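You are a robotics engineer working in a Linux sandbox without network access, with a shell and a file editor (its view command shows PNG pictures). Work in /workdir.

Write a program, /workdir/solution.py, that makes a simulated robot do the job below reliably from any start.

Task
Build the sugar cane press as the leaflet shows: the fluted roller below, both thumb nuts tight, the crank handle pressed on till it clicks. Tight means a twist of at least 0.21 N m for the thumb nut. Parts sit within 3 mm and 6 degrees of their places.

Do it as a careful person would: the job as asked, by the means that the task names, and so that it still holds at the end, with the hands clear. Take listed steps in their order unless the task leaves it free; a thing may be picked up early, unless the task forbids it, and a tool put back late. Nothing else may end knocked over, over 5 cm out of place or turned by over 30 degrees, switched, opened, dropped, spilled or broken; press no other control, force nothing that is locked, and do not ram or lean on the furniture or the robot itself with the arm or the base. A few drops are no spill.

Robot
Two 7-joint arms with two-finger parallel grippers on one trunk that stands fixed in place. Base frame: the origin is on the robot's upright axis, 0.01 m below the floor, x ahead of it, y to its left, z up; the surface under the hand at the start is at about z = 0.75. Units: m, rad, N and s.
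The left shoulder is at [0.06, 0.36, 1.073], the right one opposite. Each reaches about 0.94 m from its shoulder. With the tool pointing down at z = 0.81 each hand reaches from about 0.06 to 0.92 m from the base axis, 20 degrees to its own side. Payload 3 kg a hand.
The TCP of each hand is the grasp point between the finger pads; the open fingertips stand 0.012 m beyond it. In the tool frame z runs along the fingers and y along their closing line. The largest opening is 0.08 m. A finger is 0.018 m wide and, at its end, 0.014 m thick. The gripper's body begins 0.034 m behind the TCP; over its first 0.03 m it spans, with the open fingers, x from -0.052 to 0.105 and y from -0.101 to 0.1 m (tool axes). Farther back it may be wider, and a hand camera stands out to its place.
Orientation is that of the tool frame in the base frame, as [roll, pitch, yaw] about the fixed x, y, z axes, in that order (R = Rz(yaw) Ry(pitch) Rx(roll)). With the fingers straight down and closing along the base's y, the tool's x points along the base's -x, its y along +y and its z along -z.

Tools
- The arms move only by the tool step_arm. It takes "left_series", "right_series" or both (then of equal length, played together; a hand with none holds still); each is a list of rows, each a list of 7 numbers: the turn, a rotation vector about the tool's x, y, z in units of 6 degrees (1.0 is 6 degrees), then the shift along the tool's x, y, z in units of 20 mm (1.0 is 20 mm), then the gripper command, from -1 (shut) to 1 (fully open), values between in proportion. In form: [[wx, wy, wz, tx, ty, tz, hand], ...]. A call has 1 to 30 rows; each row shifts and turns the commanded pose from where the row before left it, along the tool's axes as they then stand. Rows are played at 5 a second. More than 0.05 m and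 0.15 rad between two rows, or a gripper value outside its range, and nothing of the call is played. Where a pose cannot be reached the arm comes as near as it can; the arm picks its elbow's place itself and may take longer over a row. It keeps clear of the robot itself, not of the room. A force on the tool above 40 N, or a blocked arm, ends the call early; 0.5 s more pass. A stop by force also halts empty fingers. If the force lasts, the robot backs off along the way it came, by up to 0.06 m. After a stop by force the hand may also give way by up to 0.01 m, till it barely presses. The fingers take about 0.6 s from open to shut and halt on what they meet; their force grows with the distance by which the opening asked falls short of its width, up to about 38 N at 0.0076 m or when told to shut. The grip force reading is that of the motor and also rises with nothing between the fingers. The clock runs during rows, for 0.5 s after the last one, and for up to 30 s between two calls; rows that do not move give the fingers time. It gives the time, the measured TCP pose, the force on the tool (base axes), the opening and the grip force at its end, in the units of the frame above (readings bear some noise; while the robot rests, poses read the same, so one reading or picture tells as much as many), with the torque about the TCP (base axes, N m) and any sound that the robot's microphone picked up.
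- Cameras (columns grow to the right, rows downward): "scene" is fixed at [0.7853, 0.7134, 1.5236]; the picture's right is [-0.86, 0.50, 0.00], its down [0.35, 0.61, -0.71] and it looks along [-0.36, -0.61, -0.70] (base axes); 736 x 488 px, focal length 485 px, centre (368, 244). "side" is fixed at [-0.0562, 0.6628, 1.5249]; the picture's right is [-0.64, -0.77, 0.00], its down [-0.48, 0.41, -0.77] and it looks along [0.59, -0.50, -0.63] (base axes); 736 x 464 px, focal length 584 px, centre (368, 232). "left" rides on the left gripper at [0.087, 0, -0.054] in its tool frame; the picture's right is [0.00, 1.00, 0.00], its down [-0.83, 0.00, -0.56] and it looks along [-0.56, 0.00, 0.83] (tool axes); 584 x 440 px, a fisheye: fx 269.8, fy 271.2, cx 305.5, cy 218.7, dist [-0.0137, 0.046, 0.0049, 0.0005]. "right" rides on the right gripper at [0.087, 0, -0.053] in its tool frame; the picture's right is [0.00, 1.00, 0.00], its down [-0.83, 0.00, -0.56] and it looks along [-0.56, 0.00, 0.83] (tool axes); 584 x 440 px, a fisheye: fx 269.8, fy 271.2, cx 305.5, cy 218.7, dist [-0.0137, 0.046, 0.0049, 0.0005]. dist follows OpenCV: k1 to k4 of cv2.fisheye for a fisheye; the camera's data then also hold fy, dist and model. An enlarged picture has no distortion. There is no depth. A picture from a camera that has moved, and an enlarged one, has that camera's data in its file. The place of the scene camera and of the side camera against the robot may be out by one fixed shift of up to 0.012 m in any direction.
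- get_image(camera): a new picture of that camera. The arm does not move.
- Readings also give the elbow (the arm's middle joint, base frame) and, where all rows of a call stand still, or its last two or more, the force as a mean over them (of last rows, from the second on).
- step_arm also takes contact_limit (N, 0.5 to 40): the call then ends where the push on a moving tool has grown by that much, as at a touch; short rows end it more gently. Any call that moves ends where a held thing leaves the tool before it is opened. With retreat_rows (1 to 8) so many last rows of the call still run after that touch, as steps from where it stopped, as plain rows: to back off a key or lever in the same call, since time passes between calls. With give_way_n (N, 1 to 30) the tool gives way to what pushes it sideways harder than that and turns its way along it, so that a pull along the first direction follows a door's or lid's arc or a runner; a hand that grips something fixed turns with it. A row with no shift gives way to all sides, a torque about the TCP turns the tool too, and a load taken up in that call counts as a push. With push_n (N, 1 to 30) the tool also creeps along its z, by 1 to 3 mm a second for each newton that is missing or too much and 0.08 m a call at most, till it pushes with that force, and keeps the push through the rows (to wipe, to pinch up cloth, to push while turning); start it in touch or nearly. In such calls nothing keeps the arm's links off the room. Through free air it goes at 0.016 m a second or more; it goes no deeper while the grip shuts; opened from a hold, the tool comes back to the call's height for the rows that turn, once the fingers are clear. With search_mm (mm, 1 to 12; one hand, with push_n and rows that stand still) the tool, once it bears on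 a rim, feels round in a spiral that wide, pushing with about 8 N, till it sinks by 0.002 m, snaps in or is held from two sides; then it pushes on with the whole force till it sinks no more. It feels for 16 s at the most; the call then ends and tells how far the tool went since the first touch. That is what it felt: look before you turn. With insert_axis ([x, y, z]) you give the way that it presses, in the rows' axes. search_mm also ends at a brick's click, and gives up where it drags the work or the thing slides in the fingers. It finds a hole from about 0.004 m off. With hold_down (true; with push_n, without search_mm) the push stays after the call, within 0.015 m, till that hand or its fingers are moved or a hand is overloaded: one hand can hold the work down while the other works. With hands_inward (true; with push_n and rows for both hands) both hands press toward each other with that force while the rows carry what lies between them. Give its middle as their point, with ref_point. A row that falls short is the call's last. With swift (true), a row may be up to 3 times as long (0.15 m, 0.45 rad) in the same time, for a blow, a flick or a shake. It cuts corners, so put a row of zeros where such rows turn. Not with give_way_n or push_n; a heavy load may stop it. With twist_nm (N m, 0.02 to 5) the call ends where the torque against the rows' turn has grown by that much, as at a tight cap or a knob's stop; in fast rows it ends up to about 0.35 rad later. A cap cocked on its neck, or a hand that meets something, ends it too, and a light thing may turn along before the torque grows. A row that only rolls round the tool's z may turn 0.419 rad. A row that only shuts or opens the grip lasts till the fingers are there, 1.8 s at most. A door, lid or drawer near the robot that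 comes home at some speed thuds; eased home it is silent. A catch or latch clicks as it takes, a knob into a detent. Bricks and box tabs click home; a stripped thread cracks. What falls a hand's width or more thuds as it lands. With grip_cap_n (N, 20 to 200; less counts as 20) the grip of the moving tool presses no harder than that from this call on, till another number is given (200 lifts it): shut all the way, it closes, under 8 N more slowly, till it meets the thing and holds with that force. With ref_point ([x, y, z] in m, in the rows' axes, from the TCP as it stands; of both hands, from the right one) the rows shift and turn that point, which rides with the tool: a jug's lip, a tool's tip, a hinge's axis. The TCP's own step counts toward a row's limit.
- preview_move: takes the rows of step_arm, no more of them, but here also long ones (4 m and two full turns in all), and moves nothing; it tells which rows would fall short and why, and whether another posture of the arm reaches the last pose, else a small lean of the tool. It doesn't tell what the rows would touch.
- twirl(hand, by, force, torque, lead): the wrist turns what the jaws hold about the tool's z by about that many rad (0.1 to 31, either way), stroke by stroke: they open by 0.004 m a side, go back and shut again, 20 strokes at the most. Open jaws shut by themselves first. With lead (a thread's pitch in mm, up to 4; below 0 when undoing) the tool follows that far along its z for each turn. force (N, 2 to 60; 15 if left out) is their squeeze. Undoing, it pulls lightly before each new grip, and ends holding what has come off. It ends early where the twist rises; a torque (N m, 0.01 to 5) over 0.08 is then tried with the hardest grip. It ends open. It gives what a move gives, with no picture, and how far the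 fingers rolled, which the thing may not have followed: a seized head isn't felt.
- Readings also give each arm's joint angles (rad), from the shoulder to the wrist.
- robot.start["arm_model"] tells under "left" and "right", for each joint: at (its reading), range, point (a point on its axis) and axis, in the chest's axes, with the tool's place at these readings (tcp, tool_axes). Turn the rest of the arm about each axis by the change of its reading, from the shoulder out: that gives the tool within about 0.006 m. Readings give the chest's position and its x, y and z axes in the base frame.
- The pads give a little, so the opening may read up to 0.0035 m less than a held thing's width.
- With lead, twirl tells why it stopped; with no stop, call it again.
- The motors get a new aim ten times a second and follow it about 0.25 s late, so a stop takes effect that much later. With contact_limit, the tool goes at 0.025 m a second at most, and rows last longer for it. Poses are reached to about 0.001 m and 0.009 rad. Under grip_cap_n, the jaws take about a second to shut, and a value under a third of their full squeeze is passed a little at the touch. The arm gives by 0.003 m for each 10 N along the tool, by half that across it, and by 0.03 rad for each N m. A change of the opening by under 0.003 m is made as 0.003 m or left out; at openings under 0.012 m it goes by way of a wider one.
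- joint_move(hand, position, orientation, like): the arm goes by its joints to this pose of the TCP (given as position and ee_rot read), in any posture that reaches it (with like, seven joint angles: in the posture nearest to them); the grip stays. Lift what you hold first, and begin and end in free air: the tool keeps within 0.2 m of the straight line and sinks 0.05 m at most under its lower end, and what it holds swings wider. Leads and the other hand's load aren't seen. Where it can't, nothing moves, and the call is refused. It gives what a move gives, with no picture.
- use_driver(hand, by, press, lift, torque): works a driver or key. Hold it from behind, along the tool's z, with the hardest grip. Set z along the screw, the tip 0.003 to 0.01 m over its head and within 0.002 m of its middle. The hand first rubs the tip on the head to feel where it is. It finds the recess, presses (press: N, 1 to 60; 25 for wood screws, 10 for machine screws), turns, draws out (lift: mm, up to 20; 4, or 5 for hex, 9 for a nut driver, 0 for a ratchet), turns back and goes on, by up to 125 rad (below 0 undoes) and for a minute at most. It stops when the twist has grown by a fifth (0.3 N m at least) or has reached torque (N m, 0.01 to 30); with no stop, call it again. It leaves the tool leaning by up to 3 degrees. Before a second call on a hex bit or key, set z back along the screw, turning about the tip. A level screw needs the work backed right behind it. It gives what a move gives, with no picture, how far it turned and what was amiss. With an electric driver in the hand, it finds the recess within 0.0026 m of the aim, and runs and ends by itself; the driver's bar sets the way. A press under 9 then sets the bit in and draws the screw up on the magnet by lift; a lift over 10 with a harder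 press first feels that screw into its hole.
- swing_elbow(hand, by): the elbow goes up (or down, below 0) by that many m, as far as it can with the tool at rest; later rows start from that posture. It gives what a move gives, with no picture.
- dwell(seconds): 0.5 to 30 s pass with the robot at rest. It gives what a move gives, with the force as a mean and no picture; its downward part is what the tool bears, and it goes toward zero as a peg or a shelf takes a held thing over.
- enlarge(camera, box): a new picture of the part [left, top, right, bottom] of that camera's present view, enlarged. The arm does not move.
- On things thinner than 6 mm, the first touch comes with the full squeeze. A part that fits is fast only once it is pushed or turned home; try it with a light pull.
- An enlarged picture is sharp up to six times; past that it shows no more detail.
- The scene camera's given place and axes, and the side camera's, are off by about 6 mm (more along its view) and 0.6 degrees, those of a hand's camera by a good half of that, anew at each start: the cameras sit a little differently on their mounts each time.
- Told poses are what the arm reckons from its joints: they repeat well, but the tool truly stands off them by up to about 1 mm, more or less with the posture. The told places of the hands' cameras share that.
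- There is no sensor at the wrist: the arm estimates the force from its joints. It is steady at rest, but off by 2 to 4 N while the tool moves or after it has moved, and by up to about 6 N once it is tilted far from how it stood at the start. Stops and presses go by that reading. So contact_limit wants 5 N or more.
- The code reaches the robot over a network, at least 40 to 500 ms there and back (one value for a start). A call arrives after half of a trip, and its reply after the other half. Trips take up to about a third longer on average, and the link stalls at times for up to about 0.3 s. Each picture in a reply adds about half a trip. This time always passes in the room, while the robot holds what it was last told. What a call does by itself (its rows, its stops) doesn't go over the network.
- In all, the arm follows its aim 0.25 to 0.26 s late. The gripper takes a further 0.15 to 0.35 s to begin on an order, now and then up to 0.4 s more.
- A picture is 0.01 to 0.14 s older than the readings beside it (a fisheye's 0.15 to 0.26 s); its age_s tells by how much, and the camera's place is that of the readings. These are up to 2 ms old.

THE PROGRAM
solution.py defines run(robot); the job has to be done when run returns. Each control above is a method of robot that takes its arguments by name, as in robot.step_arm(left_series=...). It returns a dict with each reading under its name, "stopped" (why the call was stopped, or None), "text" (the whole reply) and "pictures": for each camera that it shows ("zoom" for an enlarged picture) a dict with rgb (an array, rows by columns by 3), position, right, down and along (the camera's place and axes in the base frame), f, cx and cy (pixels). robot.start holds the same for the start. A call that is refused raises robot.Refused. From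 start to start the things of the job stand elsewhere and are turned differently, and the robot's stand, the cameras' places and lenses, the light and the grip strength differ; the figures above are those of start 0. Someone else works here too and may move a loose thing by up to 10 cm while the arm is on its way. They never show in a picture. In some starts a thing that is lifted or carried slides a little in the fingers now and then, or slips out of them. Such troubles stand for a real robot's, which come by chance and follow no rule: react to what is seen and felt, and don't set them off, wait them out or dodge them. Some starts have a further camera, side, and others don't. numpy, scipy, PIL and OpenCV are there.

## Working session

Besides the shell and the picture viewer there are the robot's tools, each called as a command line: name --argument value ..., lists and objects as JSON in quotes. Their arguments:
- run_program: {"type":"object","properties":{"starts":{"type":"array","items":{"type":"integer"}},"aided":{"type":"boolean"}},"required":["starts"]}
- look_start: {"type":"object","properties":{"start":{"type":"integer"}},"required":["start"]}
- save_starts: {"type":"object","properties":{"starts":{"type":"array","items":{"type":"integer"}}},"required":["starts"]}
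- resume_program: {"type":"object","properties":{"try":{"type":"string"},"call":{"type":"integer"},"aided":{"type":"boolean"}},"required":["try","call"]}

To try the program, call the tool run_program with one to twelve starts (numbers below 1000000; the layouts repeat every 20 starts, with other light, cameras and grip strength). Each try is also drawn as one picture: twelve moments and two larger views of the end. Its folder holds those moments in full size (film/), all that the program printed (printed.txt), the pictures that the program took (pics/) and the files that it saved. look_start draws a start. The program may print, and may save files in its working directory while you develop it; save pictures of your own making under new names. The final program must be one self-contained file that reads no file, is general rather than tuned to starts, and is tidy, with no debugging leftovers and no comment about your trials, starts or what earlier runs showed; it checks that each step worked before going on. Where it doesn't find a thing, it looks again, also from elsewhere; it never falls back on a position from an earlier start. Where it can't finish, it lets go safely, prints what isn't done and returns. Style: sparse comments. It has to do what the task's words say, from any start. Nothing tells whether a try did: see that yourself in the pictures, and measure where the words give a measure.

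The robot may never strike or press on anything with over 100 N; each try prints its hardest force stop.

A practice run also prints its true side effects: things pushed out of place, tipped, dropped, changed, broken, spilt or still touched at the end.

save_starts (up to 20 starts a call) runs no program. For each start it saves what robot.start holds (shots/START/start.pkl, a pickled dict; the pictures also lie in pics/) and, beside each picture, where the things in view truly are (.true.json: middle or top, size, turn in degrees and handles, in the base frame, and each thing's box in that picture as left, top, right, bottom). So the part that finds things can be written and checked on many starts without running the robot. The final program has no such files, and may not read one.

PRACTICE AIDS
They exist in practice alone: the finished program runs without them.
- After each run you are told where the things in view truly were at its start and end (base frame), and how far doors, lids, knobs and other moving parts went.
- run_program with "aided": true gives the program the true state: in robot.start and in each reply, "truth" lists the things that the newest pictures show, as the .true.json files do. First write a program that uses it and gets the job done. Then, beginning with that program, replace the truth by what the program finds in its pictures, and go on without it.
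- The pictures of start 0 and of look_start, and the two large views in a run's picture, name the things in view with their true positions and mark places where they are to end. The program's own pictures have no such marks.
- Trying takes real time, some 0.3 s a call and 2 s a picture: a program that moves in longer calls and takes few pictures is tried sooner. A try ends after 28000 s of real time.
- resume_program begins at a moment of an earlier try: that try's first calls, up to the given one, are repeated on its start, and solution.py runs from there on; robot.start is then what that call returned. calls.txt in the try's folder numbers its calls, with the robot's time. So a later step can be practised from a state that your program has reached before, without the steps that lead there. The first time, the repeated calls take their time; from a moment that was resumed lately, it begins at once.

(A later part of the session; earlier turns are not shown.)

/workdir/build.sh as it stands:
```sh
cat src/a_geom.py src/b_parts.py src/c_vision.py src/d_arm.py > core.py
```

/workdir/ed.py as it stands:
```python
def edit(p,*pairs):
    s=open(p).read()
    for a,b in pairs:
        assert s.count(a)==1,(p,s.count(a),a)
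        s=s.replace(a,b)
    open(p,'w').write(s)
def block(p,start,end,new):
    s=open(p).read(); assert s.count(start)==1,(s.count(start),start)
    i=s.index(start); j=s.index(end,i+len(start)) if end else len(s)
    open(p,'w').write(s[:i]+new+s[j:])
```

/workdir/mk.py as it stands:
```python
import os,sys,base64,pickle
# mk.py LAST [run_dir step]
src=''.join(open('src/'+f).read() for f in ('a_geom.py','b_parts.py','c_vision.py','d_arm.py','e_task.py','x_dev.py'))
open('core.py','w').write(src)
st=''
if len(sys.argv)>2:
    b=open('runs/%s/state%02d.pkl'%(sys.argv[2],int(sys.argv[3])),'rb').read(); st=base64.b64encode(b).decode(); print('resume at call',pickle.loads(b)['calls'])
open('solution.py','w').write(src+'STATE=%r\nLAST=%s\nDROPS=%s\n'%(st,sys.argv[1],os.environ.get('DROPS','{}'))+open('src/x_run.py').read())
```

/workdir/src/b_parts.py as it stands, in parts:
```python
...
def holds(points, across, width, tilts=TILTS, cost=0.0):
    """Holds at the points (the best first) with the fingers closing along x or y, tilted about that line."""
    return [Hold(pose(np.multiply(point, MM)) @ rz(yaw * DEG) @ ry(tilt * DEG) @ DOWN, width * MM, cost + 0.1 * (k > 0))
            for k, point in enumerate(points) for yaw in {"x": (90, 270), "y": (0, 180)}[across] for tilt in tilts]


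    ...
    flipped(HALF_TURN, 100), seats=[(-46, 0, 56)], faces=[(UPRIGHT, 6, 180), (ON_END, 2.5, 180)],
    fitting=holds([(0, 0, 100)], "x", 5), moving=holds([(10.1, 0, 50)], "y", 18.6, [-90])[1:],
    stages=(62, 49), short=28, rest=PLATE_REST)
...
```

View /workdir/runs/022_start110/film.png

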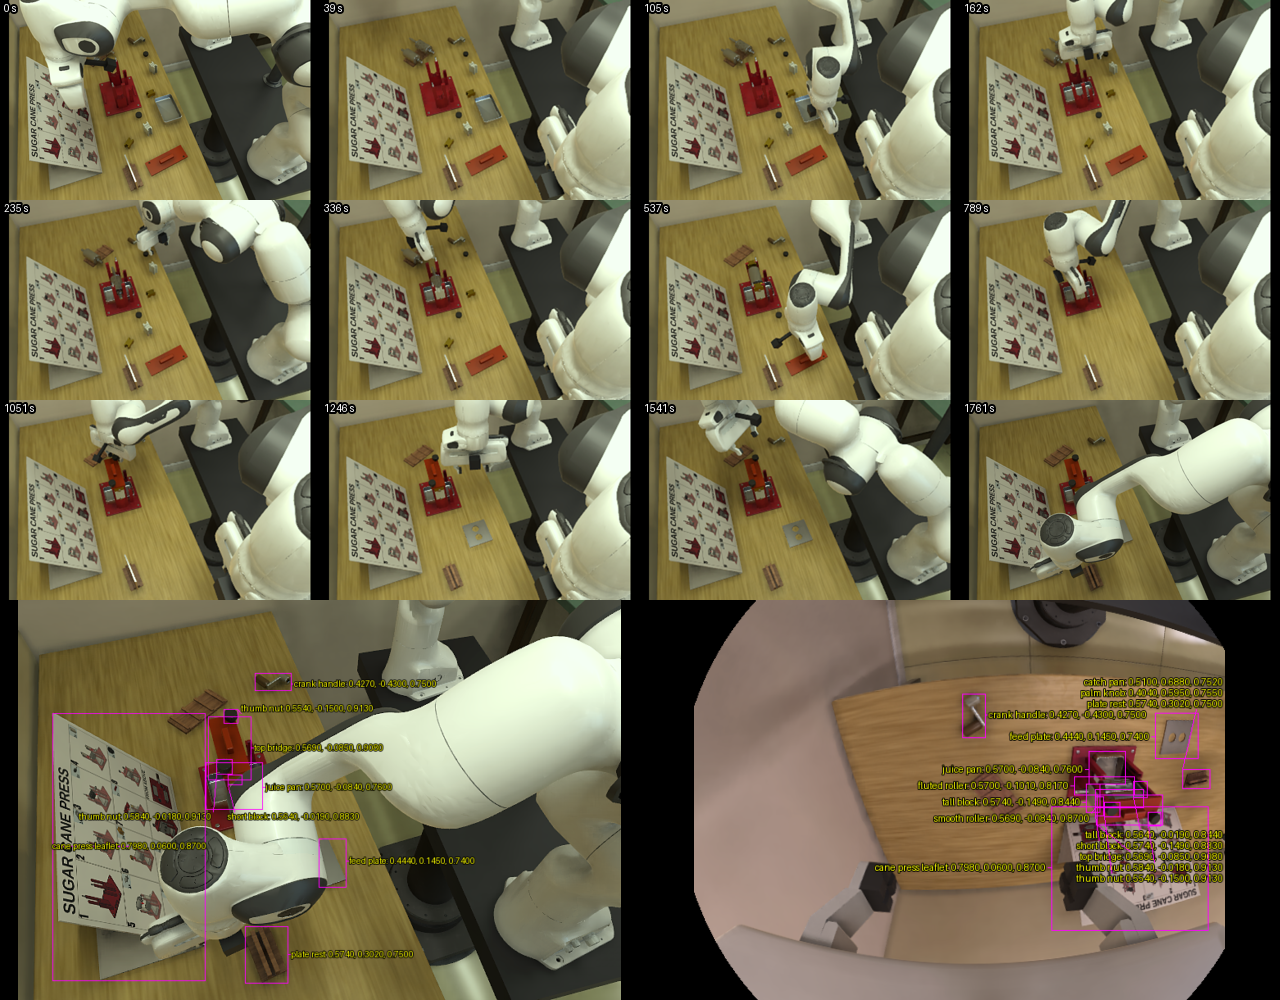

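```bash
cd /workdir && python3 - <<'E'
from ed import *
edit('src/b_parts.py',('holds([(10.1, 0, 50)], "y", 18.6, [-90])','holds([(10.9, 0, 50)], "y", 11, [-90])'))
E
DROPS='{10:(0.3,0.4)}' python3 mk.py 11 021_start110 10; cat src/c_vision.py
```

```text
resume at call 347
# ---------------------------------------------------------------- seeing

def edge_field(lab, blur):
    """Per pixel, the direction of the colour edge as (cos, sin) of twice its angle, scaled by its clarity."""
    gx, gy = cv2.Scharr(lab, -1, 1, 0) / 32, cv2.Scharr(lab, -1, 0, 1) / 32
    xx, yy, xy = (cv2.GaussianBlur(dot(a, b), (0, 0), blur) for a, b in ((gx, gx), (gy, gy), (gx, gy)))
    return np.dstack([xx - yy, 2 * xy]) / (xx + yy + 1.6 ** 2)[..., None]


def sample(image, pixels, how=cv2.INTER_LINEAR):
    pixels = pixels.astype(np.float32)
    return cv2.remap(image, pixels[..., 0], pixels[..., 1], how)


def grid(**axes):
    """All nudges over the given (half range, step) of x, y, z, rx, ry, rz."""
    spans = [axes.get(name, (0, 1)) for name in ("x", "y", "z", "rx", "ry", "rz")]
    values = [np.arange(-round(half / step), round(half / step) + 1) * step for half, step in spans]
    return np.stack(np.meshgrid(*values), -1).reshape(-1, 6).astype(float)


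def plane(xs, ys, z):
    return np.stack(np.meshgrid(xs, ys, z), -1)[:, :, 0]


def in_axes(turn):
    return np.kron(np.eye(2), turn)


class View:
    """An undistorted picture; mount is the camera's offset from its told place, shared by all its views."""

    def __init__(self, picture, mount, hand):
        u, _, v = np.linalg.svd(np.c_[picture["right"], picture["down"], picture["along"]])
        self.told, self.mount, self.hand = pose(picture["position"], u @ v), mount, hand
        self.f, self.centre = picture["f"], np.array([picture["cx"], picture["cy"]]) - 0.5
        lab = cv2.cvtColor(np.asarray(picture["rgb"], np.float32) / 255, cv2.COLOR_RGB2Lab)
        self.lab = cv2.GaussianBlur(lab, (0, 0), 0.7)
        self.size = np.array(lab.shape[1::-1])
        self.fields = {}
        self.picture, self.call = picture, DEV["calls"]  #dev

    @property
    def T(self):
        return self.told @ pose(self.mount[:3], spin(self.mount[3:]))

    def project(self, points):
        local = carry(inv(self.T), points)
        return local[..., :2] / np.maximum(local[..., 2:], 1e-3) * self.f + self.centre

    def shows(self, points):
        pixels = self.project(points)
        return ((pixels > 3) & (pixels < self.size - 4)).all(-1)

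    def sees(self, points, screens):
        """Which points are in the picture and hidden neither by the screens nor by the hand."""
        seen = self.shows(points)
        for screen in [*screens, self.hand]:
            to_screen = inv(screen.T)
            seen[seen] = ~screen.model.hides(carry(to_screen, points[seen]), carry(to_screen, self.T[:3, 3]))
        return seen

    def pixel_size(self, point):
        return max(carry(inv(self.T), point)[2], 0.03) / self.f

    def field(self, level):
        if level not in self.fields:
            lab = self.lab
            for _ in range(level):
                lab = cv2.pyrDown(lab)
            self.fields[level] = edge_field(lab / np.float32(1.25 ** level), 0.7)
        return self.fields[level]

    def nearest_edges(self, pixels, normals, reach):
        """Signed distance along each normal to the likeliest edge, and that edge's clarity."""
        steps = np.arange(-np.ceil(reach) - 1, np.ceil(reach) + 1.01, 0.5)
        line = pixels[:, None] + steps[:, None] * normals[:, None]
        beside = (normals[:, ::-1] * [1.5, -1.5])[:, None]
        colours = sum(sample(self.lab, line + k * beside, cv2.INTER_CUBIC) for k in (-1, 0, 1)) / 3
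        slope, steps = np.linalg.norm(colours[:, 2:] - colours[:, :-2], axis=2), steps[2:-2]
        before, here, after = slope[:, :-2], slope[:, 1:-1], slope[:, 2:]
        merit = ((here > before) & (here >= after)) * here ** 0.7 * np.exp(-0.5 * (steps / (0.6 * reach)) ** 2)
        best = np.arange(len(pixels)), merit.argmax(1)
        a, b, c = before[best], here[best], after[best]
        distance = steps[best[1]] + 0.5 * np.clip(0.5 * (a - c) / (a - 2 * b + c - 1e-9), -1, 1)
        return distance, np.clip((b - 0.8) / 2.2, 0, 1) * (merit[best] > 0)


class Outline:
    """The edge points of a model that one view can show."""

    def __init__(self, model, T, view, screens=(), most=700):
        self.view, eye = view, view.T[:3, 3]
        index, points, rim = model.outline(carry(inv(T), eye))
        keep = view.sees(carry(T, points), screens)
        sight = unit(carry(inv(T), eye) - points)
        length = np.linalg.norm(np.cross(model.tangent[index], sight), axis=1)
        keep = np.flatnonzero(keep & (length > 0.15))
        keep = keep[::len(keep) // most + 1]
        self.points, self.tangents = points[keep], model.tangent[index[keep]]
        self.weights = np.where(rim[keep], 1, 0.4) * length[keep]
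        self.pixel = view.pixel_size(carry(T, self.points.mean(0) if len(keep) else model.middle))

    def level(self, size):
        """How often the picture has to be halved for pixels of this size."""
        return int(np.clip(np.round(np.log2(size / self.pixel)), 0, 4))

    def placed(self, T):
        points = carry(T, self.points)
        pixels = self.view.project(points)
        along = unit(self.view.project(carry(T, self.points + 1e-4 * self.tangents)) - pixels)
        return points, pixels, along[:, ::-1] * [-1, 1]


def outlines(model, T, views, screens=(), most=700):
    found = [Outline(model, T, view, screens, most) for view in views]
    return [outline for outline in found if len(outline.points) >= 15]


def sweep(model, T, views, steps, grain, screens=(), pivot=None):
    """The best of many trial nudges of T about the pivot; grain is how far apart they lie."""
    pivot = carry(T, model.middle) if pivot is None else pivot
    turns, total = spin(steps[:, 3:]), np.zeros(len(steps))
    for outline in outlines(model, T, views, screens, 250):
        points, _, n = outline.placed(T)
        level = outline.level(grain / 2)
        pixels = outline.view.project((points - pivot) @ turns.transpose(0, 2, 1) + pivot + steps[:, None, :3])
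        wanted = np.c_[n[:, 0] ** 2 - n[:, 1] ** 2, 2 * n[:, 0] * n[:, 1]]
        total += dot(sample(outline.view.field(level), pixels / 2 ** level), wanted) @ outline.weights
    best = np.argmax(total - 1e-6 * np.abs(steps).sum(1))
    return pose(pivot + steps[best, :3], turns[best]) @ pose(-pivot) @ T


def fit(model, T, views, spread, reach, screens=(), axes=np.eye(3), expected=None):
    """Pulls the model onto the edges within reach. Gives its pose, the share of edges met and their information."""
    expected = T if expected is None else expected
    prior = in_axes(axes) @ np.diag(1 / np.square(spread)) @ in_axes(axes).T
    for k, scale in enumerate((1, 0.8, 0.6, 0.45, 0.3, 0.2, 0, 0)):
        if k in (0, 3):
            seen = outlines(model, T, views, screens)
        information, pull, met, count = np.zeros((6, 6)), np.zeros(6), 0.0, 1e-9
        for outline in seen:
            view = outline.view
            window = max(2.5, max(reach * scale, 2 * model.rough) / outline.pixel)
            points, pixels, normals = outline.placed(T)
            miss, clarity = view.nearest_edges(pixels, normals, window)
            slope = np.stack([dot(view.project(points + 1e-6 * e) - pixels, normals) for e in np.eye(3)], 1) / 1e-6
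            rows = np.c_[slope, np.cross(points - T[:3, 3], slope)]
            weight = outline.weights * clarity / (1 + (2.5 * miss / window) ** 2) ** 2 / (0.5 * window) ** 2
            information += rows.T @ (rows * weight[:, None])
            pull += rows.T @ (weight * miss)
            if scale == 0:
                level = outline.level(model.rough)
                field = sample(view.field(level), (pixels + miss[:, None] * normals)[None] / 2 ** level)[0]
                wanted = np.c_[normals[:, 0] ** 2 - normals[:, 1] ** 2, 2 * normals[:, 0] * normals[:, 1]]
                met += outline.weights @ (clarity * (np.abs(miss) < 0.6 * window) * (dot(unit(field), wanted) > 0.75))
                count += outline.weights.sum()
        T = nudged(T, np.linalg.solve(information + prior, pull + prior @ offset(T, expected)))
    return T, met / count, information


ON_TABLE = np.array([0.02, 0.02, 0.0004, 0.002, 0.002, 0.3])
STANDING = np.array([0.005, 0.005, 0.002, 0.0005, 0.0005, 0.1])
GRIPPED = np.array([0.001, 0.001, 0.001, 0.005, 0.01, 0.01])
ANCHORED = np.array([0.002, 0.002, 0.001, 0.001, 0.001, 0.002])
RESTING = np.array([0.002, 0.002, 0.00005, 0.002, 0.002, 0.02])
GUIDED = np.array([0.0002, 0.0002, 0.003, 0.005, 0.005, 0.005])
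HINGED = np.array([0.001, 0.002, 0.001, 0.002, 0.1, 0.002])
LOOSE = np.array([0.01, 0.01, 0.01, 0.02, 0.02, 0.1])


class Chart:
    """Edges of several views, drawn on level planes over the table, for finding shapes anywhere on it."""
    CELL, BINS = 1.5 * MM, 12

    def __init__(self, views, table, screens=()):
        self.table, self.sheets, self.layers = table, [], {}
        fine = self.CELL / 2
        for view in views:
            eye = view.T[:3, 3]
            rays = np.c_[(np.array(SIGNS).clip(0) * view.size - view.centre) / view.f, np.ones(4)] @ view.T[:3, :3].T
            corners = eye[:2] + np.clip(rays[:, :2] / np.maximum(-rays[:, 2:], 0.05), -1.1, 1.1) * (eye[2] - table)
            origin = corners.min(0)
            xs, ys = (np.arange(a, b + 8 * fine, fine) for a, b in zip(origin, corners.max(0)))
            pixels = np.array([view.project(plane(xs, [y], table))[0] for y in ys], np.float32)
            field = cv2.pyrDown(edge_field(sample(view.lab, pixels), 1.0))
            points = plane(xs[2::4], ys[2::4], table)
            slant = np.linalg.norm((points - eye)[..., :2], axis=2) / (eye[2] - table)
            valid = cv2.erode(view.sees(points, screens).astype(np.uint8), None)
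            weight = cv2.resize((valid / (0.15 + slant ** 2)).astype(np.float32), field.shape[1::-1])
            self.sheets.append((np.dstack([field * weight[..., None], weight]), origin, eye))
        self.origin = np.min([origin for _, origin, _ in self.sheets], 0)
        far = np.max([origin + np.array(sheet.shape[1::-1]) * self.CELL for sheet, origin, _ in self.sheets], 0)
        self.size = tuple(int(n) for n in (far - self.origin) / self.CELL)

    def layer(self, level):
        """For each edge direction, how well it is met at level * 4 mm over the table."""
        if level not in self.layers:
            total = 0
            for sheet, origin, eye in self.sheets:
                scale = 1 - level * 4 * MM / (eye[2] - self.table)
                corner = (eye[:2] + (origin - eye[:2]) * scale - self.origin) / self.CELL
                total = total + cv2.warpAffine(sheet, np.c_[np.eye(2) * scale, corner], self.size)
            field = total[..., :2] / (total[..., 2:] + 1e-3)
            angles = np.arange(self.BINS, dtype=np.float32) * np.float32(2 * np.pi / self.BINS)
            self.layers[level] = [np.maximum(100 * (field[..., 0] * np.cos(a) + field[..., 1] * np.sin(a)), -40)
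                                  .astype(np.int8) for a in angles]
        return self.layers[level]

    def candidates(self, model, face, period, count):
        """The likeliest poses of a model that lies on the given face."""
        face = shift(*-carry(face, model.middle)[:2]) @ face
        index, points, rim = model.outline(carry(inv(face), [0.002, 0.003, 5.0]))
        points, tangents = carry(face, points), model.tangent[index] @ face[:3, :3].T
        keep = np.flatnonzero(rim & (np.abs(tangents[:, 2]) < 0.9))
        angles = np.arctan2(tangents[keep, 1], tangents[keep, 0]) + np.pi / 2
        rarity = np.cumsum((np.cos(2 * (angles[:, None] - angles)) > 0.5).sum(1) ** -0.6)
        chosen = np.searchsorted(rarity, (np.arange(64) + 0.5) / 64 * rarity[-1])
        points, angles = points[keep[chosen]], angles[chosen]
        radius = np.hypot(*points[:, :2].T).max()
        pad, (width, height) = int(radius / self.CELL) + 2, self.size
        yaws = np.linspace(0, period, int(np.ceil(period / min(9 * DEG, 2.6 * self.CELL / radius))), endpoint=False)
        best, turn = np.full((height, width), -9999, np.int16), np.zeros((height, width), np.int16)
        layers = [self.layer(round(z / (4 * MM))) for z in points[:, 2]]
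        for k, yaw in enumerate(yaws):
            total = np.zeros((height + 2 * pad, width + 2 * pad), np.int16)
            cells = pad - np.round(carry(rz(yaw), points)[:, :2] / self.CELL).astype(int)
            bins = np.round((angles + yaw) * self.BINS / np.pi).astype(int) % self.BINS
            for (u, v), b, layer in zip(cells, bins, layers):
                total[v:v + height, u:u + width] += layer[b]
            total = total[pad:-pad, pad:-pad]
            np.copyto(turn, k, where=total > best)
            np.maximum(best, total, out=best)
        found = []
        for _ in range(count):
            v, u = np.unravel_index(best.argmax(), best.shape)
            found.append(shift(*(self.origin + np.array([u, v]) * self.CELL), self.table) @ rz(yaws[turn[v, u]]) @ face)
            cv2.circle(best, (int(u), int(v)), 10, -9999, -1)
        return found


def best_views(model, T, views, screens):
    points = carry(T, model.point[::len(model.point) // 40])
    shares = np.array([view.sees(points, screens).mean() for view in views])
    distances = [np.linalg.norm(view.T[:3, 3] - T[:3, 3]) for view in views]
    return [views[k] for k in np.argsort(distances - shares)[:3] if shares[k] > 0.55]


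def find_frame(views, table):
    """The press frame in any of the views, or None; the table's height need only be roughly known."""
    found = []
    for view in views:
        for T in Chart([view], table).candidates(FRAME, UPRIGHT, np.pi, 3):
            for S in HALF_TURN:
                sight = unit(T[:3, 3] - view.T[:3, 3])
                steps = grid(x=(0.008, 0.002), y=(0.008, 0.002), z=(0.03, 0.01), rz=(3 * DEG, 1.5 * DEG))
                steps[:, :2] += steps[:, 2:3] * sight[:2] / sight[2]
                trial, score, _ = fit(FRAME, sweep(FRAME, T @ S, [view], steps, 0.003), [view], LOOSE, 0.004)
                found.append(Thing(FRAME, trial, score=score * view.shows(carry(trial, FRAME.point[::9])).mean()))
    best = max(found, key=lambda thing: thing.score)
    return best if best.score > 0.4 else None


def calibrate(frame, views, mount):
    """Sets the camera's mount from views of the frame. Gives the frame's pose, or None if they don't agree."""
    sightings = []
    for view in views:
        steps = grid(x=(0.02, 0.002), y=(0.02, 0.002), z=(0.016, 0.008)) @ in_axes(view.T[:3, :3]).T
        T, score, information = fit(FRAME, sweep(FRAME, frame, [view], steps, 0.003), [view], LOOSE, 0.004)
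        T, score, information = fit(FRAME, T, [view], LOOSE, 0.002)
        if score > 0.35:
            doubt = np.linalg.inv(information) * 4 + np.diag(np.square([3e-4] * 3 + [1e-3] * 3))
            sightings.append((view.told, inv(view.T) @ T, np.linalg.cholesky(np.linalg.inv(doubt)).T))
    if len(sightings) < 3:
        return None

    def misfit(x):
        camera = pose(x[:3], spin(x[3:6]))
        errors = [weight @ offset(nudged(frame, x[6:]), told @ camera @ seen) for told, seen, weight in sightings]
        return np.concatenate(errors + [x[:3] / 0.005, x[3:6] / 0.008])

    solution = least_squares(misfit, np.zeros(12), loss="soft_l1", f_scale=2.0, x_scale=MM)
    if np.median(np.abs(solution.fun)) > 2:
        return None
    mount[:] = solution.x[:6]
    return nudged(frame, solution.x[6:])


def find_leaflet(views, frame):
    """The leaflet behind the frame, by how much whiter it is just inside its rim than just outside."""
    def rim(inset):
        foot = [(-96 + inset, y, max(1.8 * inset, 0)) for y in range(-200, 201, 20)]
        sides = [(-96 + 0.562 * z, a * (210 - inset), z) for z in range(10, 200, 12) for a in (1, -1)]
        return np.array(foot + sides) * MM

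    T = frame @ shift(x=0.3)
    whiteness = [view.lab[..., 0] - np.hypot(view.lab[..., 1], view.lab[..., 2]) for view in views]
    for steps, inset in ((grid(x=(0.1, 0.005), y=(0.15, 0.15), rz=(25 * DEG, 2 * DEG)), 5),
                         (grid(y=(0.3, 0.004)), 5),
                         (grid(x=(0.008, MM), y=(0.006, 0.002), rz=(2 * DEG, 0.4 * DEG)), 2)):
        trials = np.array([T @ nudged(np.eye(4), step) for step in steps])
        inner, outer = (rim(d) @ trials[:, :3, :3].transpose(0, 2, 1) + trials[:, None, :3, 3] for d in (inset, -inset))
        total = sum(((sample(white, view.project(inner)) - sample(white, view.project(outer))).clip(-15, 15)
                     * view.shows(inner) * view.shows(outer)).sum(1) for view, white in zip(views, whiteness))
        T = trials[total.argmax()]
    return Thing(LEAFLET, T, score=total.max())


def likeness(kind, face, T, views, screens):
    """A part fitted near T, scored also by what tells it from its look-alikes."""
    T, score, _ = fit(kind.model, T, views, ON_TABLE, 0.003, screens)

    def seen(model, at, front):
        return fit(model, at, views, ON_TABLE / 20, 0.002, [*screens, Thing(front, T)])[1]

    if kind is FLUTED:
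        score += 0.6 * (min(seen(LONG_END, T, SMOOTH.model), 0.4) - 0.3)
    elif kind is SMOOTH:
        score -= 0.6 * (min(max(seen(LONG_END, T @ S, SMOOTH.model) for S in HALF_TURN), 0.4) - 0.1)
    elif kind is PLATE and face == 0:
        score = (score + 2 * seen(PLATE_REST, T, PLATE.model)) / 3
    return Thing(kind.model, T, kind, score, face)


def find_parts(views, frame, sought, screens, rests):
    """The parts that lie on the table around the frame, the clearest first; sought lists (kind, face)."""
    chart, claims, found = Chart(views, frame[2, 3], screens), [], []
    steps = grid(x=(0.003, 0.0015), y=(0.003, 0.0015), rz=(6 * DEG, 2 * DEG))
    for kind, face in sought:
        model, (lying, period) = kind.model, kind.faces[face]
        for T in chart.candidates(model, lying, period, 7):
            near, heart = best_views(model, T, views, screens), carry(T, model.heart)
            place = carry(inv(frame), heart)[:2]
            if near and (BENCH_TOP[0] < place).all() and (place < BENCH_TOP[1]).all():
                for S in HALF_TURN[:1 + (period > 4)]:
                    trial = sweep(model, pose(heart) @ S @ pose(-heart) @ T, near, steps, 0.002, screens)
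                    claims.append(likeness(kind, face, trial, near, screens))
    for claim in sorted(claims, key=lambda claim: (0.45 - claim.score) * claim.model.radius ** 0.5):
        if claim.score > 0.5 and not any(claim.overlaps(other) for other in [*found, *screens, *rests * (claim.face > 0)]):
            found.append(claim)
    return sorted(found, key=lambda part: -part.score)
```

resume_program --try "021_start110" --call 347

```text
start 110: the program ran to its end; ended at 1253 s after 58 calls; force stops 0; side effects: none; picture: runs/023_start110/film.png
truly, at the start (base frame, m): juice pan middle [0.374, 0.048, 0.752], turned 7.0 degrees; fluted roller middle [0.617, -0.404, 0.769], turned -148.0 degrees; smooth roller middle [0.672, -0.339, 0.769], turned -145.0 degrees; tall block middle [0.385, -0.192, 0.764], turned -149.0 degrees; short block middle [0.565, 0.168, 0.75], turned 139.0 degrees; tall block middle [0.48, 0.13, 0.764], turned -159.0 degrees; short block middle [0.428, -0.055, 0.75], turned -76.0 degrees; top bridge middle [0.435, 0.268, 0.751], turned 15.0 degrees; feed plate middle [0.574, 0.302, 0.794], turned -78.0 degrees; thumb nut middle [0.503, 0.048, 0.748], turned 1.0 degrees; thumb nut middle [0.399, -0.31, 0.748], turned 87.0 degrees; crank handle middle [0.427, -0.43, 0.75], turned 33.0 degrees; cane press leaflet middle [0.798, 0.06, 0.87], turned -85.0 degrees; roller rest middle [0.639, -0.365, 0.744], turned -52.0 degrees; plate rest middle [0.574, 0.302, 0.75], turned -78.0 degrees
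truly, at the end (base frame, m): juice pan middle [0.57, -0.084, 0.76], turned 95.0 degrees; fluted roller middle [0.57, -0.101, 0.817], turned 5.0 degrees; smooth roller middle [0.569, -0.084, 0.87], turned 4.0 degrees; tall block middle [0.564, -0.019, 0.844], turned 94.0 degrees; short block middle [0.564, -0.019, 0.883], turned 95.0 degrees; tall block middle [0.574, -0.149, 0.844], turned 94.0 degrees; short block middle [0.574, -0.149, 0.883], turned -86.0 degrees; top bridge middle [0.569, -0.085, 0.908], turned -85.0 degrees; feed plate middle [0.523, -0.087, 0.844], turned 95.0 degrees; thumb nut middle [0.584, -0.018, 0.913], turned 106.0 degrees; thumb nut middle [0.554, -0.15, 0.913], turned -170.0 degrees; crank handle middle [0.427, -0.43, 0.75], turned 33.0 degrees
Trying again: test drop.
```

```bash
cd /workdir && cut -c1-220 runs/023_start110/log.txt | head -120
```

```text
 348 STEP 10 feed plate 1144.8 1
 348   plan left face None cost 0.72 width 0.005 [575. 302. 844.  -0.   0.   0. -78.] [524. -88. 894.  -0.  -0.  -0. -85.]
 354   sighted 0.63 [-0.25 -2.87 -0.22  0.03  0.06 -0.01]
 356   sighted 0.88 [ 0.    2.77  0.2   0.07 -0.13  0.06]
 360   gripped [ 0.62  1.47  0.24  0.16 -0.14  0.13] width 4.8 33.0
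 361   carry 37 [138, 138, 114, 114, 114, 114, 114, 114, 144, 162, 165, 214, 218]
 362 STOP step_arm stopped in row 4 (left hand): the held thing left the tool; the commanded pose is now the measured one
 362 CHAOS 11 37 [565.6 281.6 776.2   0.1  -0.1  11.6]
 363 SETBACK test drop
 370   found feed plate 0 [575.6 301.4 744.1   0.   -0.2  12.2] 0.78 1 
 376   found feed plate 0 [573.5 301.4 744.8  -0.    0.5  12.4] 0.68 1 
 376   plan left face None cost 0.88 width 0.005 [574. 302. 845.  -7.  -1.  -0. 102.] [524. -88. 894.   7.   1.   0. -85.]
 379   sighted 0.64 [  2.77 -10.63  -0.22  -0.03   0.21  -0.15]
 381   sighted 0.65 [ 0.42 -1.9  -0.3   0.01 -0.02  0.04]
 385   gripped [ 0.22  0.11 -0.26 -0.06  0.09 -0.1 ] width 5.0 32.0
 386   carry 36 [137, 137, 135, 117, 118, 119, 119, 119, 208, 210, 213, 299]
 390   in hand 0.45 [ 0.36  0.13  1.21  0.01 -0.54 -0.11] SLID 0.75 [-4.34 -0.33  8.59 -0.04 -1.74  0.28]
 390   frame 0.81 [-0.48  0.11  0.2   0.01 -0.03  0.03]
 394   in hand 0.88 [ 0.76  0.21  1.59 -0.07  0.54 -0.44] SLID 0.95 [ 2.18  0.33  3.13 -0.15  1.57 -0.45]
 394   frame 0.78 [-0.56  0.09  0.01  0.   -0.    0.03]
 397   settled [-0.1  0.1 49.  -0.  -0.1  0.1] [-0.3  1.2 -1.3]
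 398   lowered [ 0.5  0.6 13.1 -0.  -0.1  0.1] [ 0.   1.2 -1.3] wanted 13
 402   seated 0.93 [ 0.3  0.4  0.  -0.   0.   0. ] high 0.87 [ 0.1  0.   2.2 -0.1  0.2  0. ]
 405 DONE 1252.5 99
```

View /workdir/runs/023_start110/film.png

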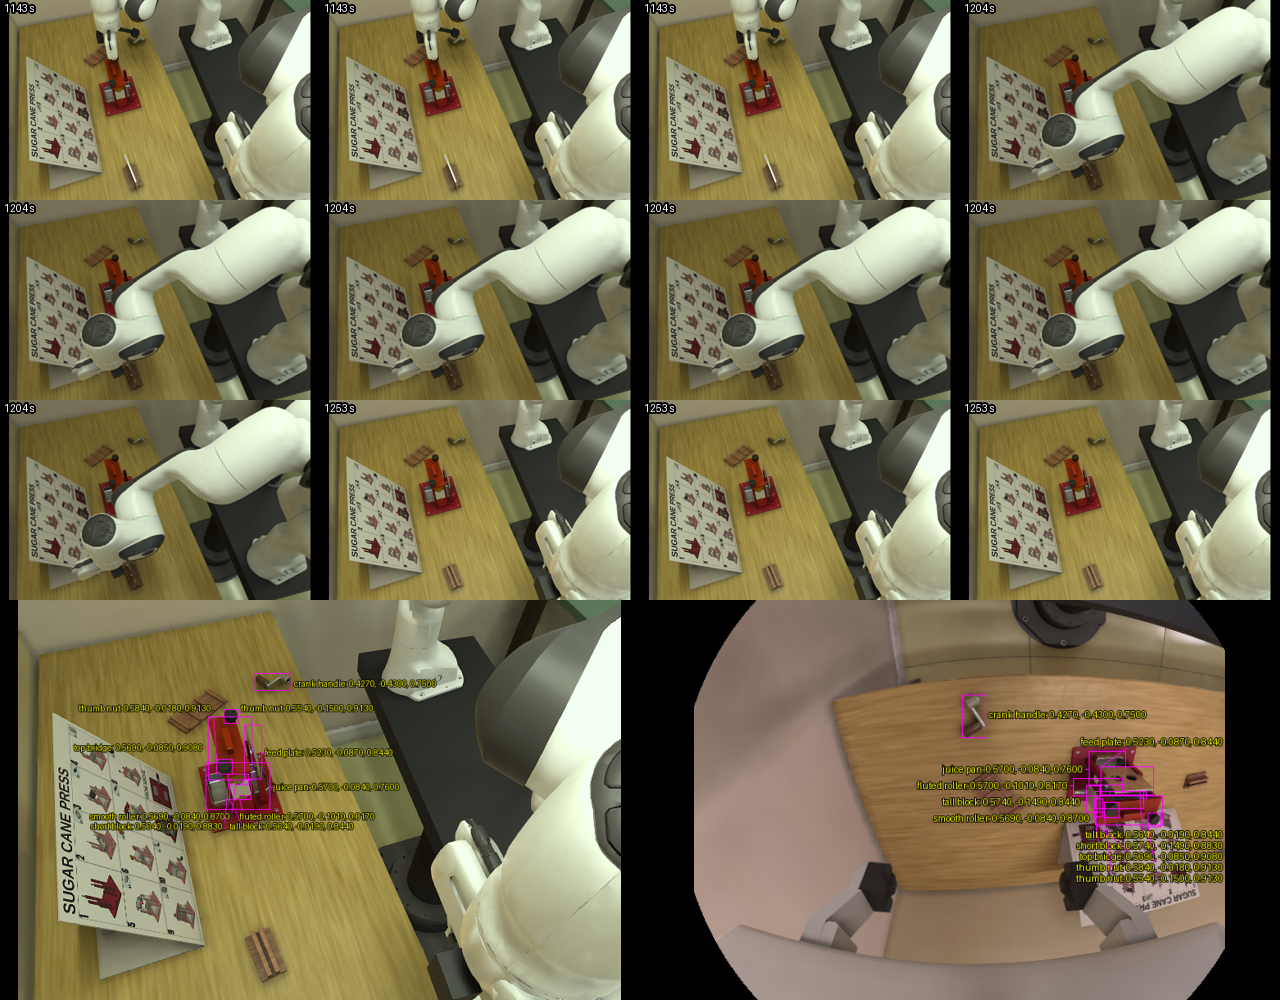

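resume_program --try "021_start110" --call 347

```text
start 110: the program ran to its end; ended at 1969 s after 498 calls; force stops 0; side effects: none; picture: runs/024_start110/film.png
truly, at the start (base frame, m): juice pan middle [0.374, 0.048, 0.752], turned 7.0 degrees; fluted roller middle [0.617, -0.404, 0.769], turned -148.0 degrees; smooth roller middle [0.672, -0.339, 0.769], turned -145.0 degrees; tall block middle [0.385, -0.192, 0.764], turned -149.0 degrees; short block middle [0.565, 0.168, 0.75], turned 139.0 degrees; tall block middle [0.48, 0.13, 0.764], turned -159.0 degrees; short block middle [0.428, -0.055, 0.75], turned -76.0 degrees; top bridge middle [0.435, 0.268, 0.751], turned 15.0 degrees; feed plate middle [0.574, 0.302, 0.794], turned -78.0 degrees; thumb nut middle [0.503, 0.048, 0.748], turned 1.0 degrees; thumb nut middle [0.399, -0.31, 0.748], turned 87.0 degrees; crank handle middle [0.427, -0.43, 0.75], turned 33.0 degrees; cane press leaflet middle [0.798, 0.06, 0.87], turned -85.0 degrees; roller rest middle [0.639, -0.365, 0.744], turned -52.0 degrees; plate rest middle [0.574, 0.302, 0.75], turned -78.0 degrees
truly, at the end (base frame, m): juice pan middle [0.57, -0.084, 0.76], turned 95.0 degrees; fluted roller middle [0.57, -0.101, 0.817], turned 5.0 degrees; smooth roller middle [0.569, -0.084, 0.87], turned 4.0 degrees; tall block middle [0.564, -0.019, 0.844], turned 94.0 degrees; short block middle [0.564, -0.019, 0.883], turned 95.0 degrees; tall block middle [0.574, -0.149, 0.844], turned 94.0 degrees; short block middle [0.574, -0.149, 0.883], turned -86.0 degrees; top bridge middle [0.569, -0.085, 0.908], turned -85.0 degrees; feed plate middle [0.495, 0.157, 0.788], turned -79.0 degrees; thumb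 nut middle [0.584, -0.018, 0.913], turned 106.0 degrees; thumb nut middle [0.554, -0.15, 0.913], turned -170.0 degrees; crank handle middle [0.427, -0.43, 0.75], turned 33.0 degrees; cane press leaflet middle [0.798, 0.06, 0.87], turned -85.0 degrees; plate rest middle [0.574, 0.302, 0.75], turned -78.0 degrees
Trying again: test drop.
Trying again: the feed plate isn't where it was seen.
Trying again: the feed plate isn't where it was seen.
Trying again: the feed plate isn't where it was seen.
Trying again: no feed plate is in sight.
Trying again: no feed plate is in sight.
Trying again: the feed plate isn't where it was seen.
EXC no feed plate is in sight
```

```bash
cd /workdir && cut -c1-220 runs/024_start110/log.txt | head -40
```

```text
 348 STEP 10 feed plate 1144.8 1
 348   plan left face None cost 0.72 width 0.005 [575. 302. 844.  -0.   0.   0. -78.] [524. -88. 894.  -0.  -0.  -0. -85.]
 354   sighted 0.82 [-0.04 -0.33  0.3  -0.01 -0.24  0.09]
 356   sighted 0.86 [-0.29  0.49  0.05  0.04 -0.   -0.05]
 360   gripped [ 0.93 -0.43  0.86 -0.2  -0.11  0.37] width 4.8 32.9
 361   carry 37 [138, 138, 114, 114, 114, 114, 114, 114, 144, 162, 165, 214, 218]
 362 CHAOS 11 37 [478.2 119.8 751.5   0.5  -0.1  10. ]
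 363 SETBACK test drop
 449   found feed plate 0 [575.3 298.8 744.3  -0.    0.3  12.6] 0.69 1 
 455   found feed plate 0 [575.3 298.8 744.3  -0.    0.3  12.6] 0.54 1 old
 455   plan left face None cost 0.89 width 0.005 [576. 299. 844.  -7.  -1.  -0. 103.] [524. -88. 894.   7.   1.   0. -85.]
 458   sighted 0.23 [ 8.75 -2.59 -0.01 -0.01  0.02  0.62]
 458 SETBACK the feed plate isn't where it was seen
 465   found feed plate 0 [574.7 307.8 744.2   0.   -0.3  12.2] 0.57 1 
 471   found feed plate 0 [575.6 303.  744.3  -0.    0.1  12.2] 0.65 1 
 471   plan left face None cost 0.72 width 0.005 [576. 303. 844.  -0.   0.   0. -78.] [524. -88. 894.  -0.  -0.  -0. -85.]
 474   sighted 0.12 [ 3.41  7.72  0.18  0.04 -0.2   0.33]
 474 SETBACK the feed plate isn't where it was seen
 481   found feed plate 0 [575.6 304.  744.2   0.   -0.2  12.2] 0.52 1 
 487   found feed plate 0 [575.9 301.3 744.3  -0.    0.3  12.2] 0.56 1 
 487   plan left face None cost 0.89 width 0.005 [576. 301. 844.  -7.  -1.  -0. 102.] [524. -88. 894.   7.   1.   0. -85.]
 490   sighted 0.3 [ 9.47 -3.63  0.12  0.02 -0.15  0.08]
 490 SETBACK the feed plate isn't where it was seen
 497   found feed plate 0 [576.5 301.1 744.3   0.   -0.3  12.3] 0.53 1 
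 503   found feed plate 0 [575.3 304.6 744.3  -0.    0.3  12.2] 0.4 1 
 583   found feed plate 0 [577.4 288.8 744.4  -0.    0.3  12.6] 0.37 1 
 583 SETBACK no feed plate is in sight
 663   found feed plate 0 [575.3 298.6 744.4  -0.    0.3  12.6] 0.45 1 
 669   found feed plate 0 [575.3 298.6 744.4  -0.    0.3  12.6] 0.3 1 old
 669 SETBACK no feed plate is in sight
 750   found feed plate 0 [575.3 298.6 744.3  -0.    0.2  12.6] 0.46 1 
 756   found feed plate 0 [575.9 302.4 744.4   0.   -0.   12.2] 0.47 1 
 756   plan left face None cost 0.72 width 0.005 [576. 302. 844.   0.  -0.   0. -78.] [524. -88. 894.  -0.  -0.  -0. -85.]
 759   sighted 0.1 [ 2.72  9.11  0.13  0.02 -0.14  0.89]
 759 SETBACK the feed plate isn't where it was seen
 766   found feed plate 0 [575.4 304.9 744.1   0.   -0.2  12.2] 0.37 1 
 845   found feed plate 0 [575.7 296.1 744.4  -0.    0.3  12.5] 0.36 1 
 845 SETBACK no feed plate is in sight
Traceback (most recent call last):
  File "solution.py", line 1829, in run
```

View /workdir/runs/024_start110/film.png

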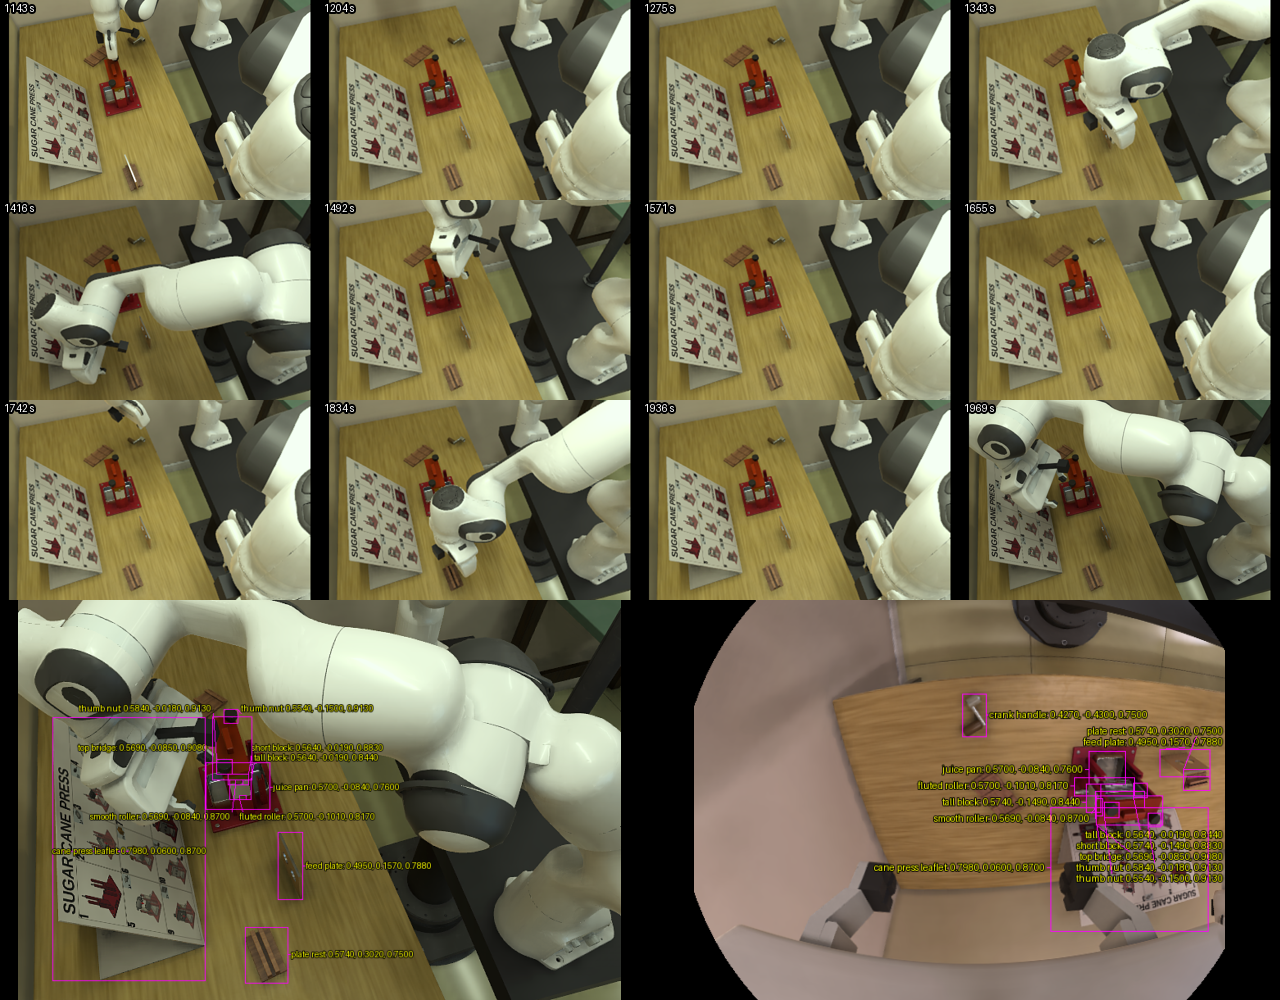

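```bash
cd /workdir && cat dg.py offv.py lay.py why.py t8.py t9.py | head -250; ls runs
```

```text
from offv import *
from why import why
names=lambda t:t.kind.name if t.kind else [k for k,m in MODELS.items() if m is t.model][0]
def load(name,step):
    R=Run(name,step); job=R.job
    job.make_way=lambda arm:None
    for a in job.arms: a.reaches=lambda g:True
    return R,job
def listing(job):
    for t in job.things(): print('  ',names(t),t.face,show(t.T),round(t.score,2))
def survey_views(R,close=False):
    log=[l.split() for l in open(R.d+'/log.txt')]; out=[]
    for w in log:
        if len(w)>2 and w[1]=='calibrated':
            cs=sorted(R.files)
            out+=[R.view(c,w[2],0.08) for c in ([c for c in cs if c<=int(w[0])][-4:] if close else [c for c in cs if c>int(w[0])][:4])]
    return out
RUNS=[os.path.basename(os.path.dirname(f)) for f in sorted(glob.glob('runs/0*/state00.pkl')) if int(f[5:8])>=17]
import pickle,sys,time,glob,os,re,json,types
from core import *
import core
from tile import tile
class Run:
    def __init__(s,name,step=0):
        s.d='runs/'+name
        s.job=restore(types.SimpleNamespace(start={}),pickle.load(open(s.d+'/state%02d.pkl'%step,'rb')))
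        calls=[int(l.split()[0]) for l in open(s.d+'/calls.txt') if 'enlarge' in l]
        files=sorted(glob.glob(s.d+'/pics/*_zoom.png'),key=lambda f:int(os.path.basename(f).split('_')[0]))
        s.files=dict(zip(calls[::-1],files[::-1]))
    def view(s,call,hand,width):
        f=s.files[call]; p=json.load(open(f[:-3]+'json')); p['rgb']=cv2.imread(f)[...,::-1]
        arm=s.job.arms[hand=='left']
        v=View(p,arm.mount,None); v.tool=v.told@inv(arm.camera); v.hand=hand_screen(v.tool,width); v.rgb=p['rgb']; v.arm=arm
        return v
def overlay(view,things,scale=1.5,screens=()):
    im=cv2.resize(np.ascontiguousarray(view.rgb[...,::-1]),None,fx=scale,fy=scale,interpolation=cv2.INTER_CUBIC)
    for t in things:
        o=Outline(t.model,t.T,view,screens,5000)
        if len(o.points):
            for u,v in o.placed(t.T)[1]: cv2.circle(im,(int(round((u+.5)*scale-.5)),int(round((v+.5)*scale-.5))),1,(0,255,0),-1)
    return im[::-1,::-1]
# layouts from truth, for offline planning
import sys,types,glob
from core import *
import core
from tr import truth
def frames():
    if os.path.exists('frames.pkl'): return pickle.load(open('frames.pkl','rb'))
    out={}
    for s in range(20):
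        st,T=truth(s)
        f=sorted(glob.glob(f'runs/01[079]_start{s}/state00.pkl'))
        if f: d=pickle.load(open(f[-1],'rb')); out[s]=(d['fixed'][0][1],d['fixed'][1][1],d['loose']); continue
        z=np.median([t['foot_top_z'][0] for t in T])
        F=find_frame([View(st['pictures'][c],np.zeros(6)) for c in ('scene','side') if c in st['pictures']],z)
        print(s,F and (show(F.T),F.score),len(T))
        if not F: continue
        F=levelled(F.T); F[2,3]=z; L=F@shift(0.29); loose=[]
        for t in T:
            c=np.array(t['centre'])
            if 'leaflet' in t['name'] and 'cane' in t['name']: L=shift(c[0],c[1],z)@rz((t['yaw']+90)*DEG)
            for i,k in enumerate(ORDER):
                if k.name==t['name']:
                    yaw=t['yaw'] if k is CRANK else (t['yaw']+90)%180-90 if k in (FLUTED,SMOOTH) else t['yaw']+90
                    P=rz(yaw*DEG)@k.faces[0][0]; m=carry(P,k.model.middle); loose.append((i,shift(c[0]-m[0],c[1]-m[1],z)@P,0.9,0))
        out[s]=(F,L,loose)
    pickle.dump(out,open('frames.pkl','wb')); return out
def make(s):
    F,L,loose=frames()[s]; st,_=truth(s)
    job=Assembly(types.SimpleNamespace(start=st)); job.frame=Thing(FRAME,F); job.table=F[2,3]
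    job.loose=[Thing(ORDER[k].model,T,ORDER[k],sc,f) for k,T,sc,f in loose]
    job.fixed=[job.frame,Thing(LEAFLET,L),Thing(SURROUNDINGS,F)]+[Thing(p.kind.rest,p.T) for p in job.loose if p.kind.rest]
    job.make_way=lambda arm:None
    for a in job.arms: a.reaches=lambda g:True; a.frame=F
    job.trace=[]
    def pick(t): job.trace.append(t); job.loose.remove(t.part)
    def put(t,goal,face): t.part.T,t.part.face=goal,face; job.loose.append(t.part)
    job.pick,job.put_down,job.hand_over=pick,put,lambda t:job.trace.append(t.onward)
    return job
def step(job,kind,seat):
    job.trace.clear(); t0=time.time()
    goals=[job.frame.T@seat@ry(r*DEG) for r in ((0,20,-20,180,160,200) if kind is CRANK else (0,))]
    try: job.fetch(kind,goals,kind.stages[0]*job.way_out(kind)); r=''
    except Setback as e: r='-' if 'in sight' in str(e) else 'FAIL'
    job.built.append(Thing(kind.model,goals[0],kind))
    return kind.name[:2]+':'+r+'>'.join('%s%s%.1f'%(t.arm.name[0].upper(),'' if t.face is None else '(%d)'%t.face,t.cost) for t in job.trace)+(' %ds'%(time.time()-t0) if time.time()-t0>8 else '')
if __name__=='__main__':
    for s in map(int,sys.argv[1:]):
        if s not in frames(): continue
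        job=make(s); print(s,*[step(job,k,seat) for k in ORDER for seat in k.seats],flush=True)
from lay import *
def prep(s,kind,near):
    job=make(s); F=job.frame.T
    part=min((p for p in job.loose if p.kind is kind),key=lambda p:np.linalg.norm(carry(inv(F),p.middle)[:2]-np.array(near)*MM))
    for k in ORDER[:ORDER.index(kind)]:
        job.loose=[p for p in job.loose if p.kind is not k]; job.built+=[Thing(k.model,F@seat,k) for seat in k.seats]
    return job,part
def why(job,part,n=8):
    rows=[]; kind=part.kind
    P=[(h,part.T@S@h.G) for h in kind.moving+kind.fitting for S in kind.symmetries]
    P=[(h,T) for h,T in P if T[2,2]<-0.55 and abs(T[2,1])<0.55]
    E=job.effort([T for h,T in P]); names=lambda t:t.kind.name[:5] if t.kind else [k for k,m in MODELS.items() if m is t.model][0][:5]
    for (h,T),e in zip(P,E.T):
        pts=carry(T,np.vstack([HAND_BODY,finger_points(h.wide)]))
        d=min([(t.distance(pts,0.02),names(t)) for t in job.things(part)]+[(pts[:,2].min()-job.table+0.002,'table')])
        rows.append((round(d[0]/MM,1),d[1],e.round(1).tolist(),h.width,(job.arms[0].split(T)[3:]/DEG).round().tolist(),(h.G[:3,3]/MM).round().tolist()))
    rows.sort(key=lambda r:-r[0])
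    for r in rows[:4]: print('  any',*r)
    for r in [r for r in rows if min(r[2])<99][:n]: print('  ok ',*r)
if __name__=='__main__':
  for a in ((8,NUT,(4,-112)),(16,TALL,(140,32)),(18,NUT,(156,-40)),(15,CRANK,(0,0))):
    job,part=prep(*a); print(a[0],show(part.T)); why(job,part,5)
from dg import *
POSTS = Model([box(-46 + 3.25 * a, -46 + 7.3 * a, 45.1 * b, 58.95 * b, 8, 99.8) for a,b in SIGNS])
def stripes(T, view):
    eye = carry(inv(T), view.T[:3, 3])
    angle, y = np.meshgrid(np.arctan2(eye[0], eye[2]) + np.linspace(-0.8, 0.8, 41), np.linspace(-0.03, 0.03, 25))
    shade = np.median(sample(view.lab, view.project(carry(T, np.dstack([0.0237 * np.sin(angle), y, 0.0237 * np.cos(angle)]))))[..., 0], 0)
    return np.median(np.abs(shade[4:] + shade[:-4] - 2 * shade[2:-2]))
for name in RUNS:
    R,job=load(name,0); V=survey_views(R); C=survey_views(R,True)
    out=[]
    for p in sorted((p for p in job.loose if p.kind in (FLUTED,SMOOTH)),key=lambda p:p.T[0,3]):
        near=best_views(SMOOTH.model,p.T,V)
        out.append((p.kind.name[:2],np.round([stripes(p.T,v) for v in near],1),np.round([fit(LONG_END,p.T@S,near,ON_TABLE/20,0.002,[job.frame,Thing(SMOOTH.model,p.T)])[1] for S in HALF_TURN],2)))
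    F=job.arms[0].frame
    print(name[9:],*[x for o in out for x in o],'posts',np.round([fit(POSTS,F@S,C[:4],ANCHORED/4,0.002,[Thing(FRAME,F@S)])[1] for S in HALF_TURN],2),np.round([fit(FRAME,F@S,C[:4],ANCHORED/4,0.002)[1] for S in HALF_TURN],2),flush=True)
import resource
from dg import *
for name in RUNS[int(sys.argv[1])::2]:
    if '107' in name: continue
    R,job=load(name,0); V=survey_views(R); t=time.time()
    F=find_parts(V,job.frame.T,[(k,0) for k in ORDER],job.fixed[:2]); want={k:len(k.seats) for k in ORDER}; out=[]; extra=[]
    for p in F:
        (out if want[p.kind]>0 else extra).append(p); want[p.kind]-=1
    new=[p for p in out if not any(q.kind is p.kind and np.linalg.norm(q.middle-p.middle)<0.006 for q in job.loose)]
    f=lambda L:['%s %.2f'%(p.kind.name[:5],p.score) for p in L]
    print(name[9:],'%.0fs'%(time.time()-t),'missing',[k.name for k in ORDER if want[k]>0],'low',f(out[-3:]),'extra',f(extra),'new',f(new),resource.getrusage(0).ru_maxrss>>10,flush=True)
002_start0
003_start0
004_start0
006_start0
007_start0
008_start0
008_start16
008_start3
009_start1
009_start15
009_start2
009_start4
009_start6
009_start9
010_start0
011_start0
012_start0
013_start0
014_start0
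015_start0
016_start0
017_start1
017_start2
017_start3
018_start3
019_start10
019_start11
019_start4
019_start5
019_start6
019_start7
019_start8
019_start9
020_start104
020_start105
020_start108
020_start112
021_start102
021_start106
021_start107
021_start109
021_start110
021_start111
021_start113
021_start114
021_start115
021_start116
021_start117
021_start118
022_start110
023_start110
024_start110
```

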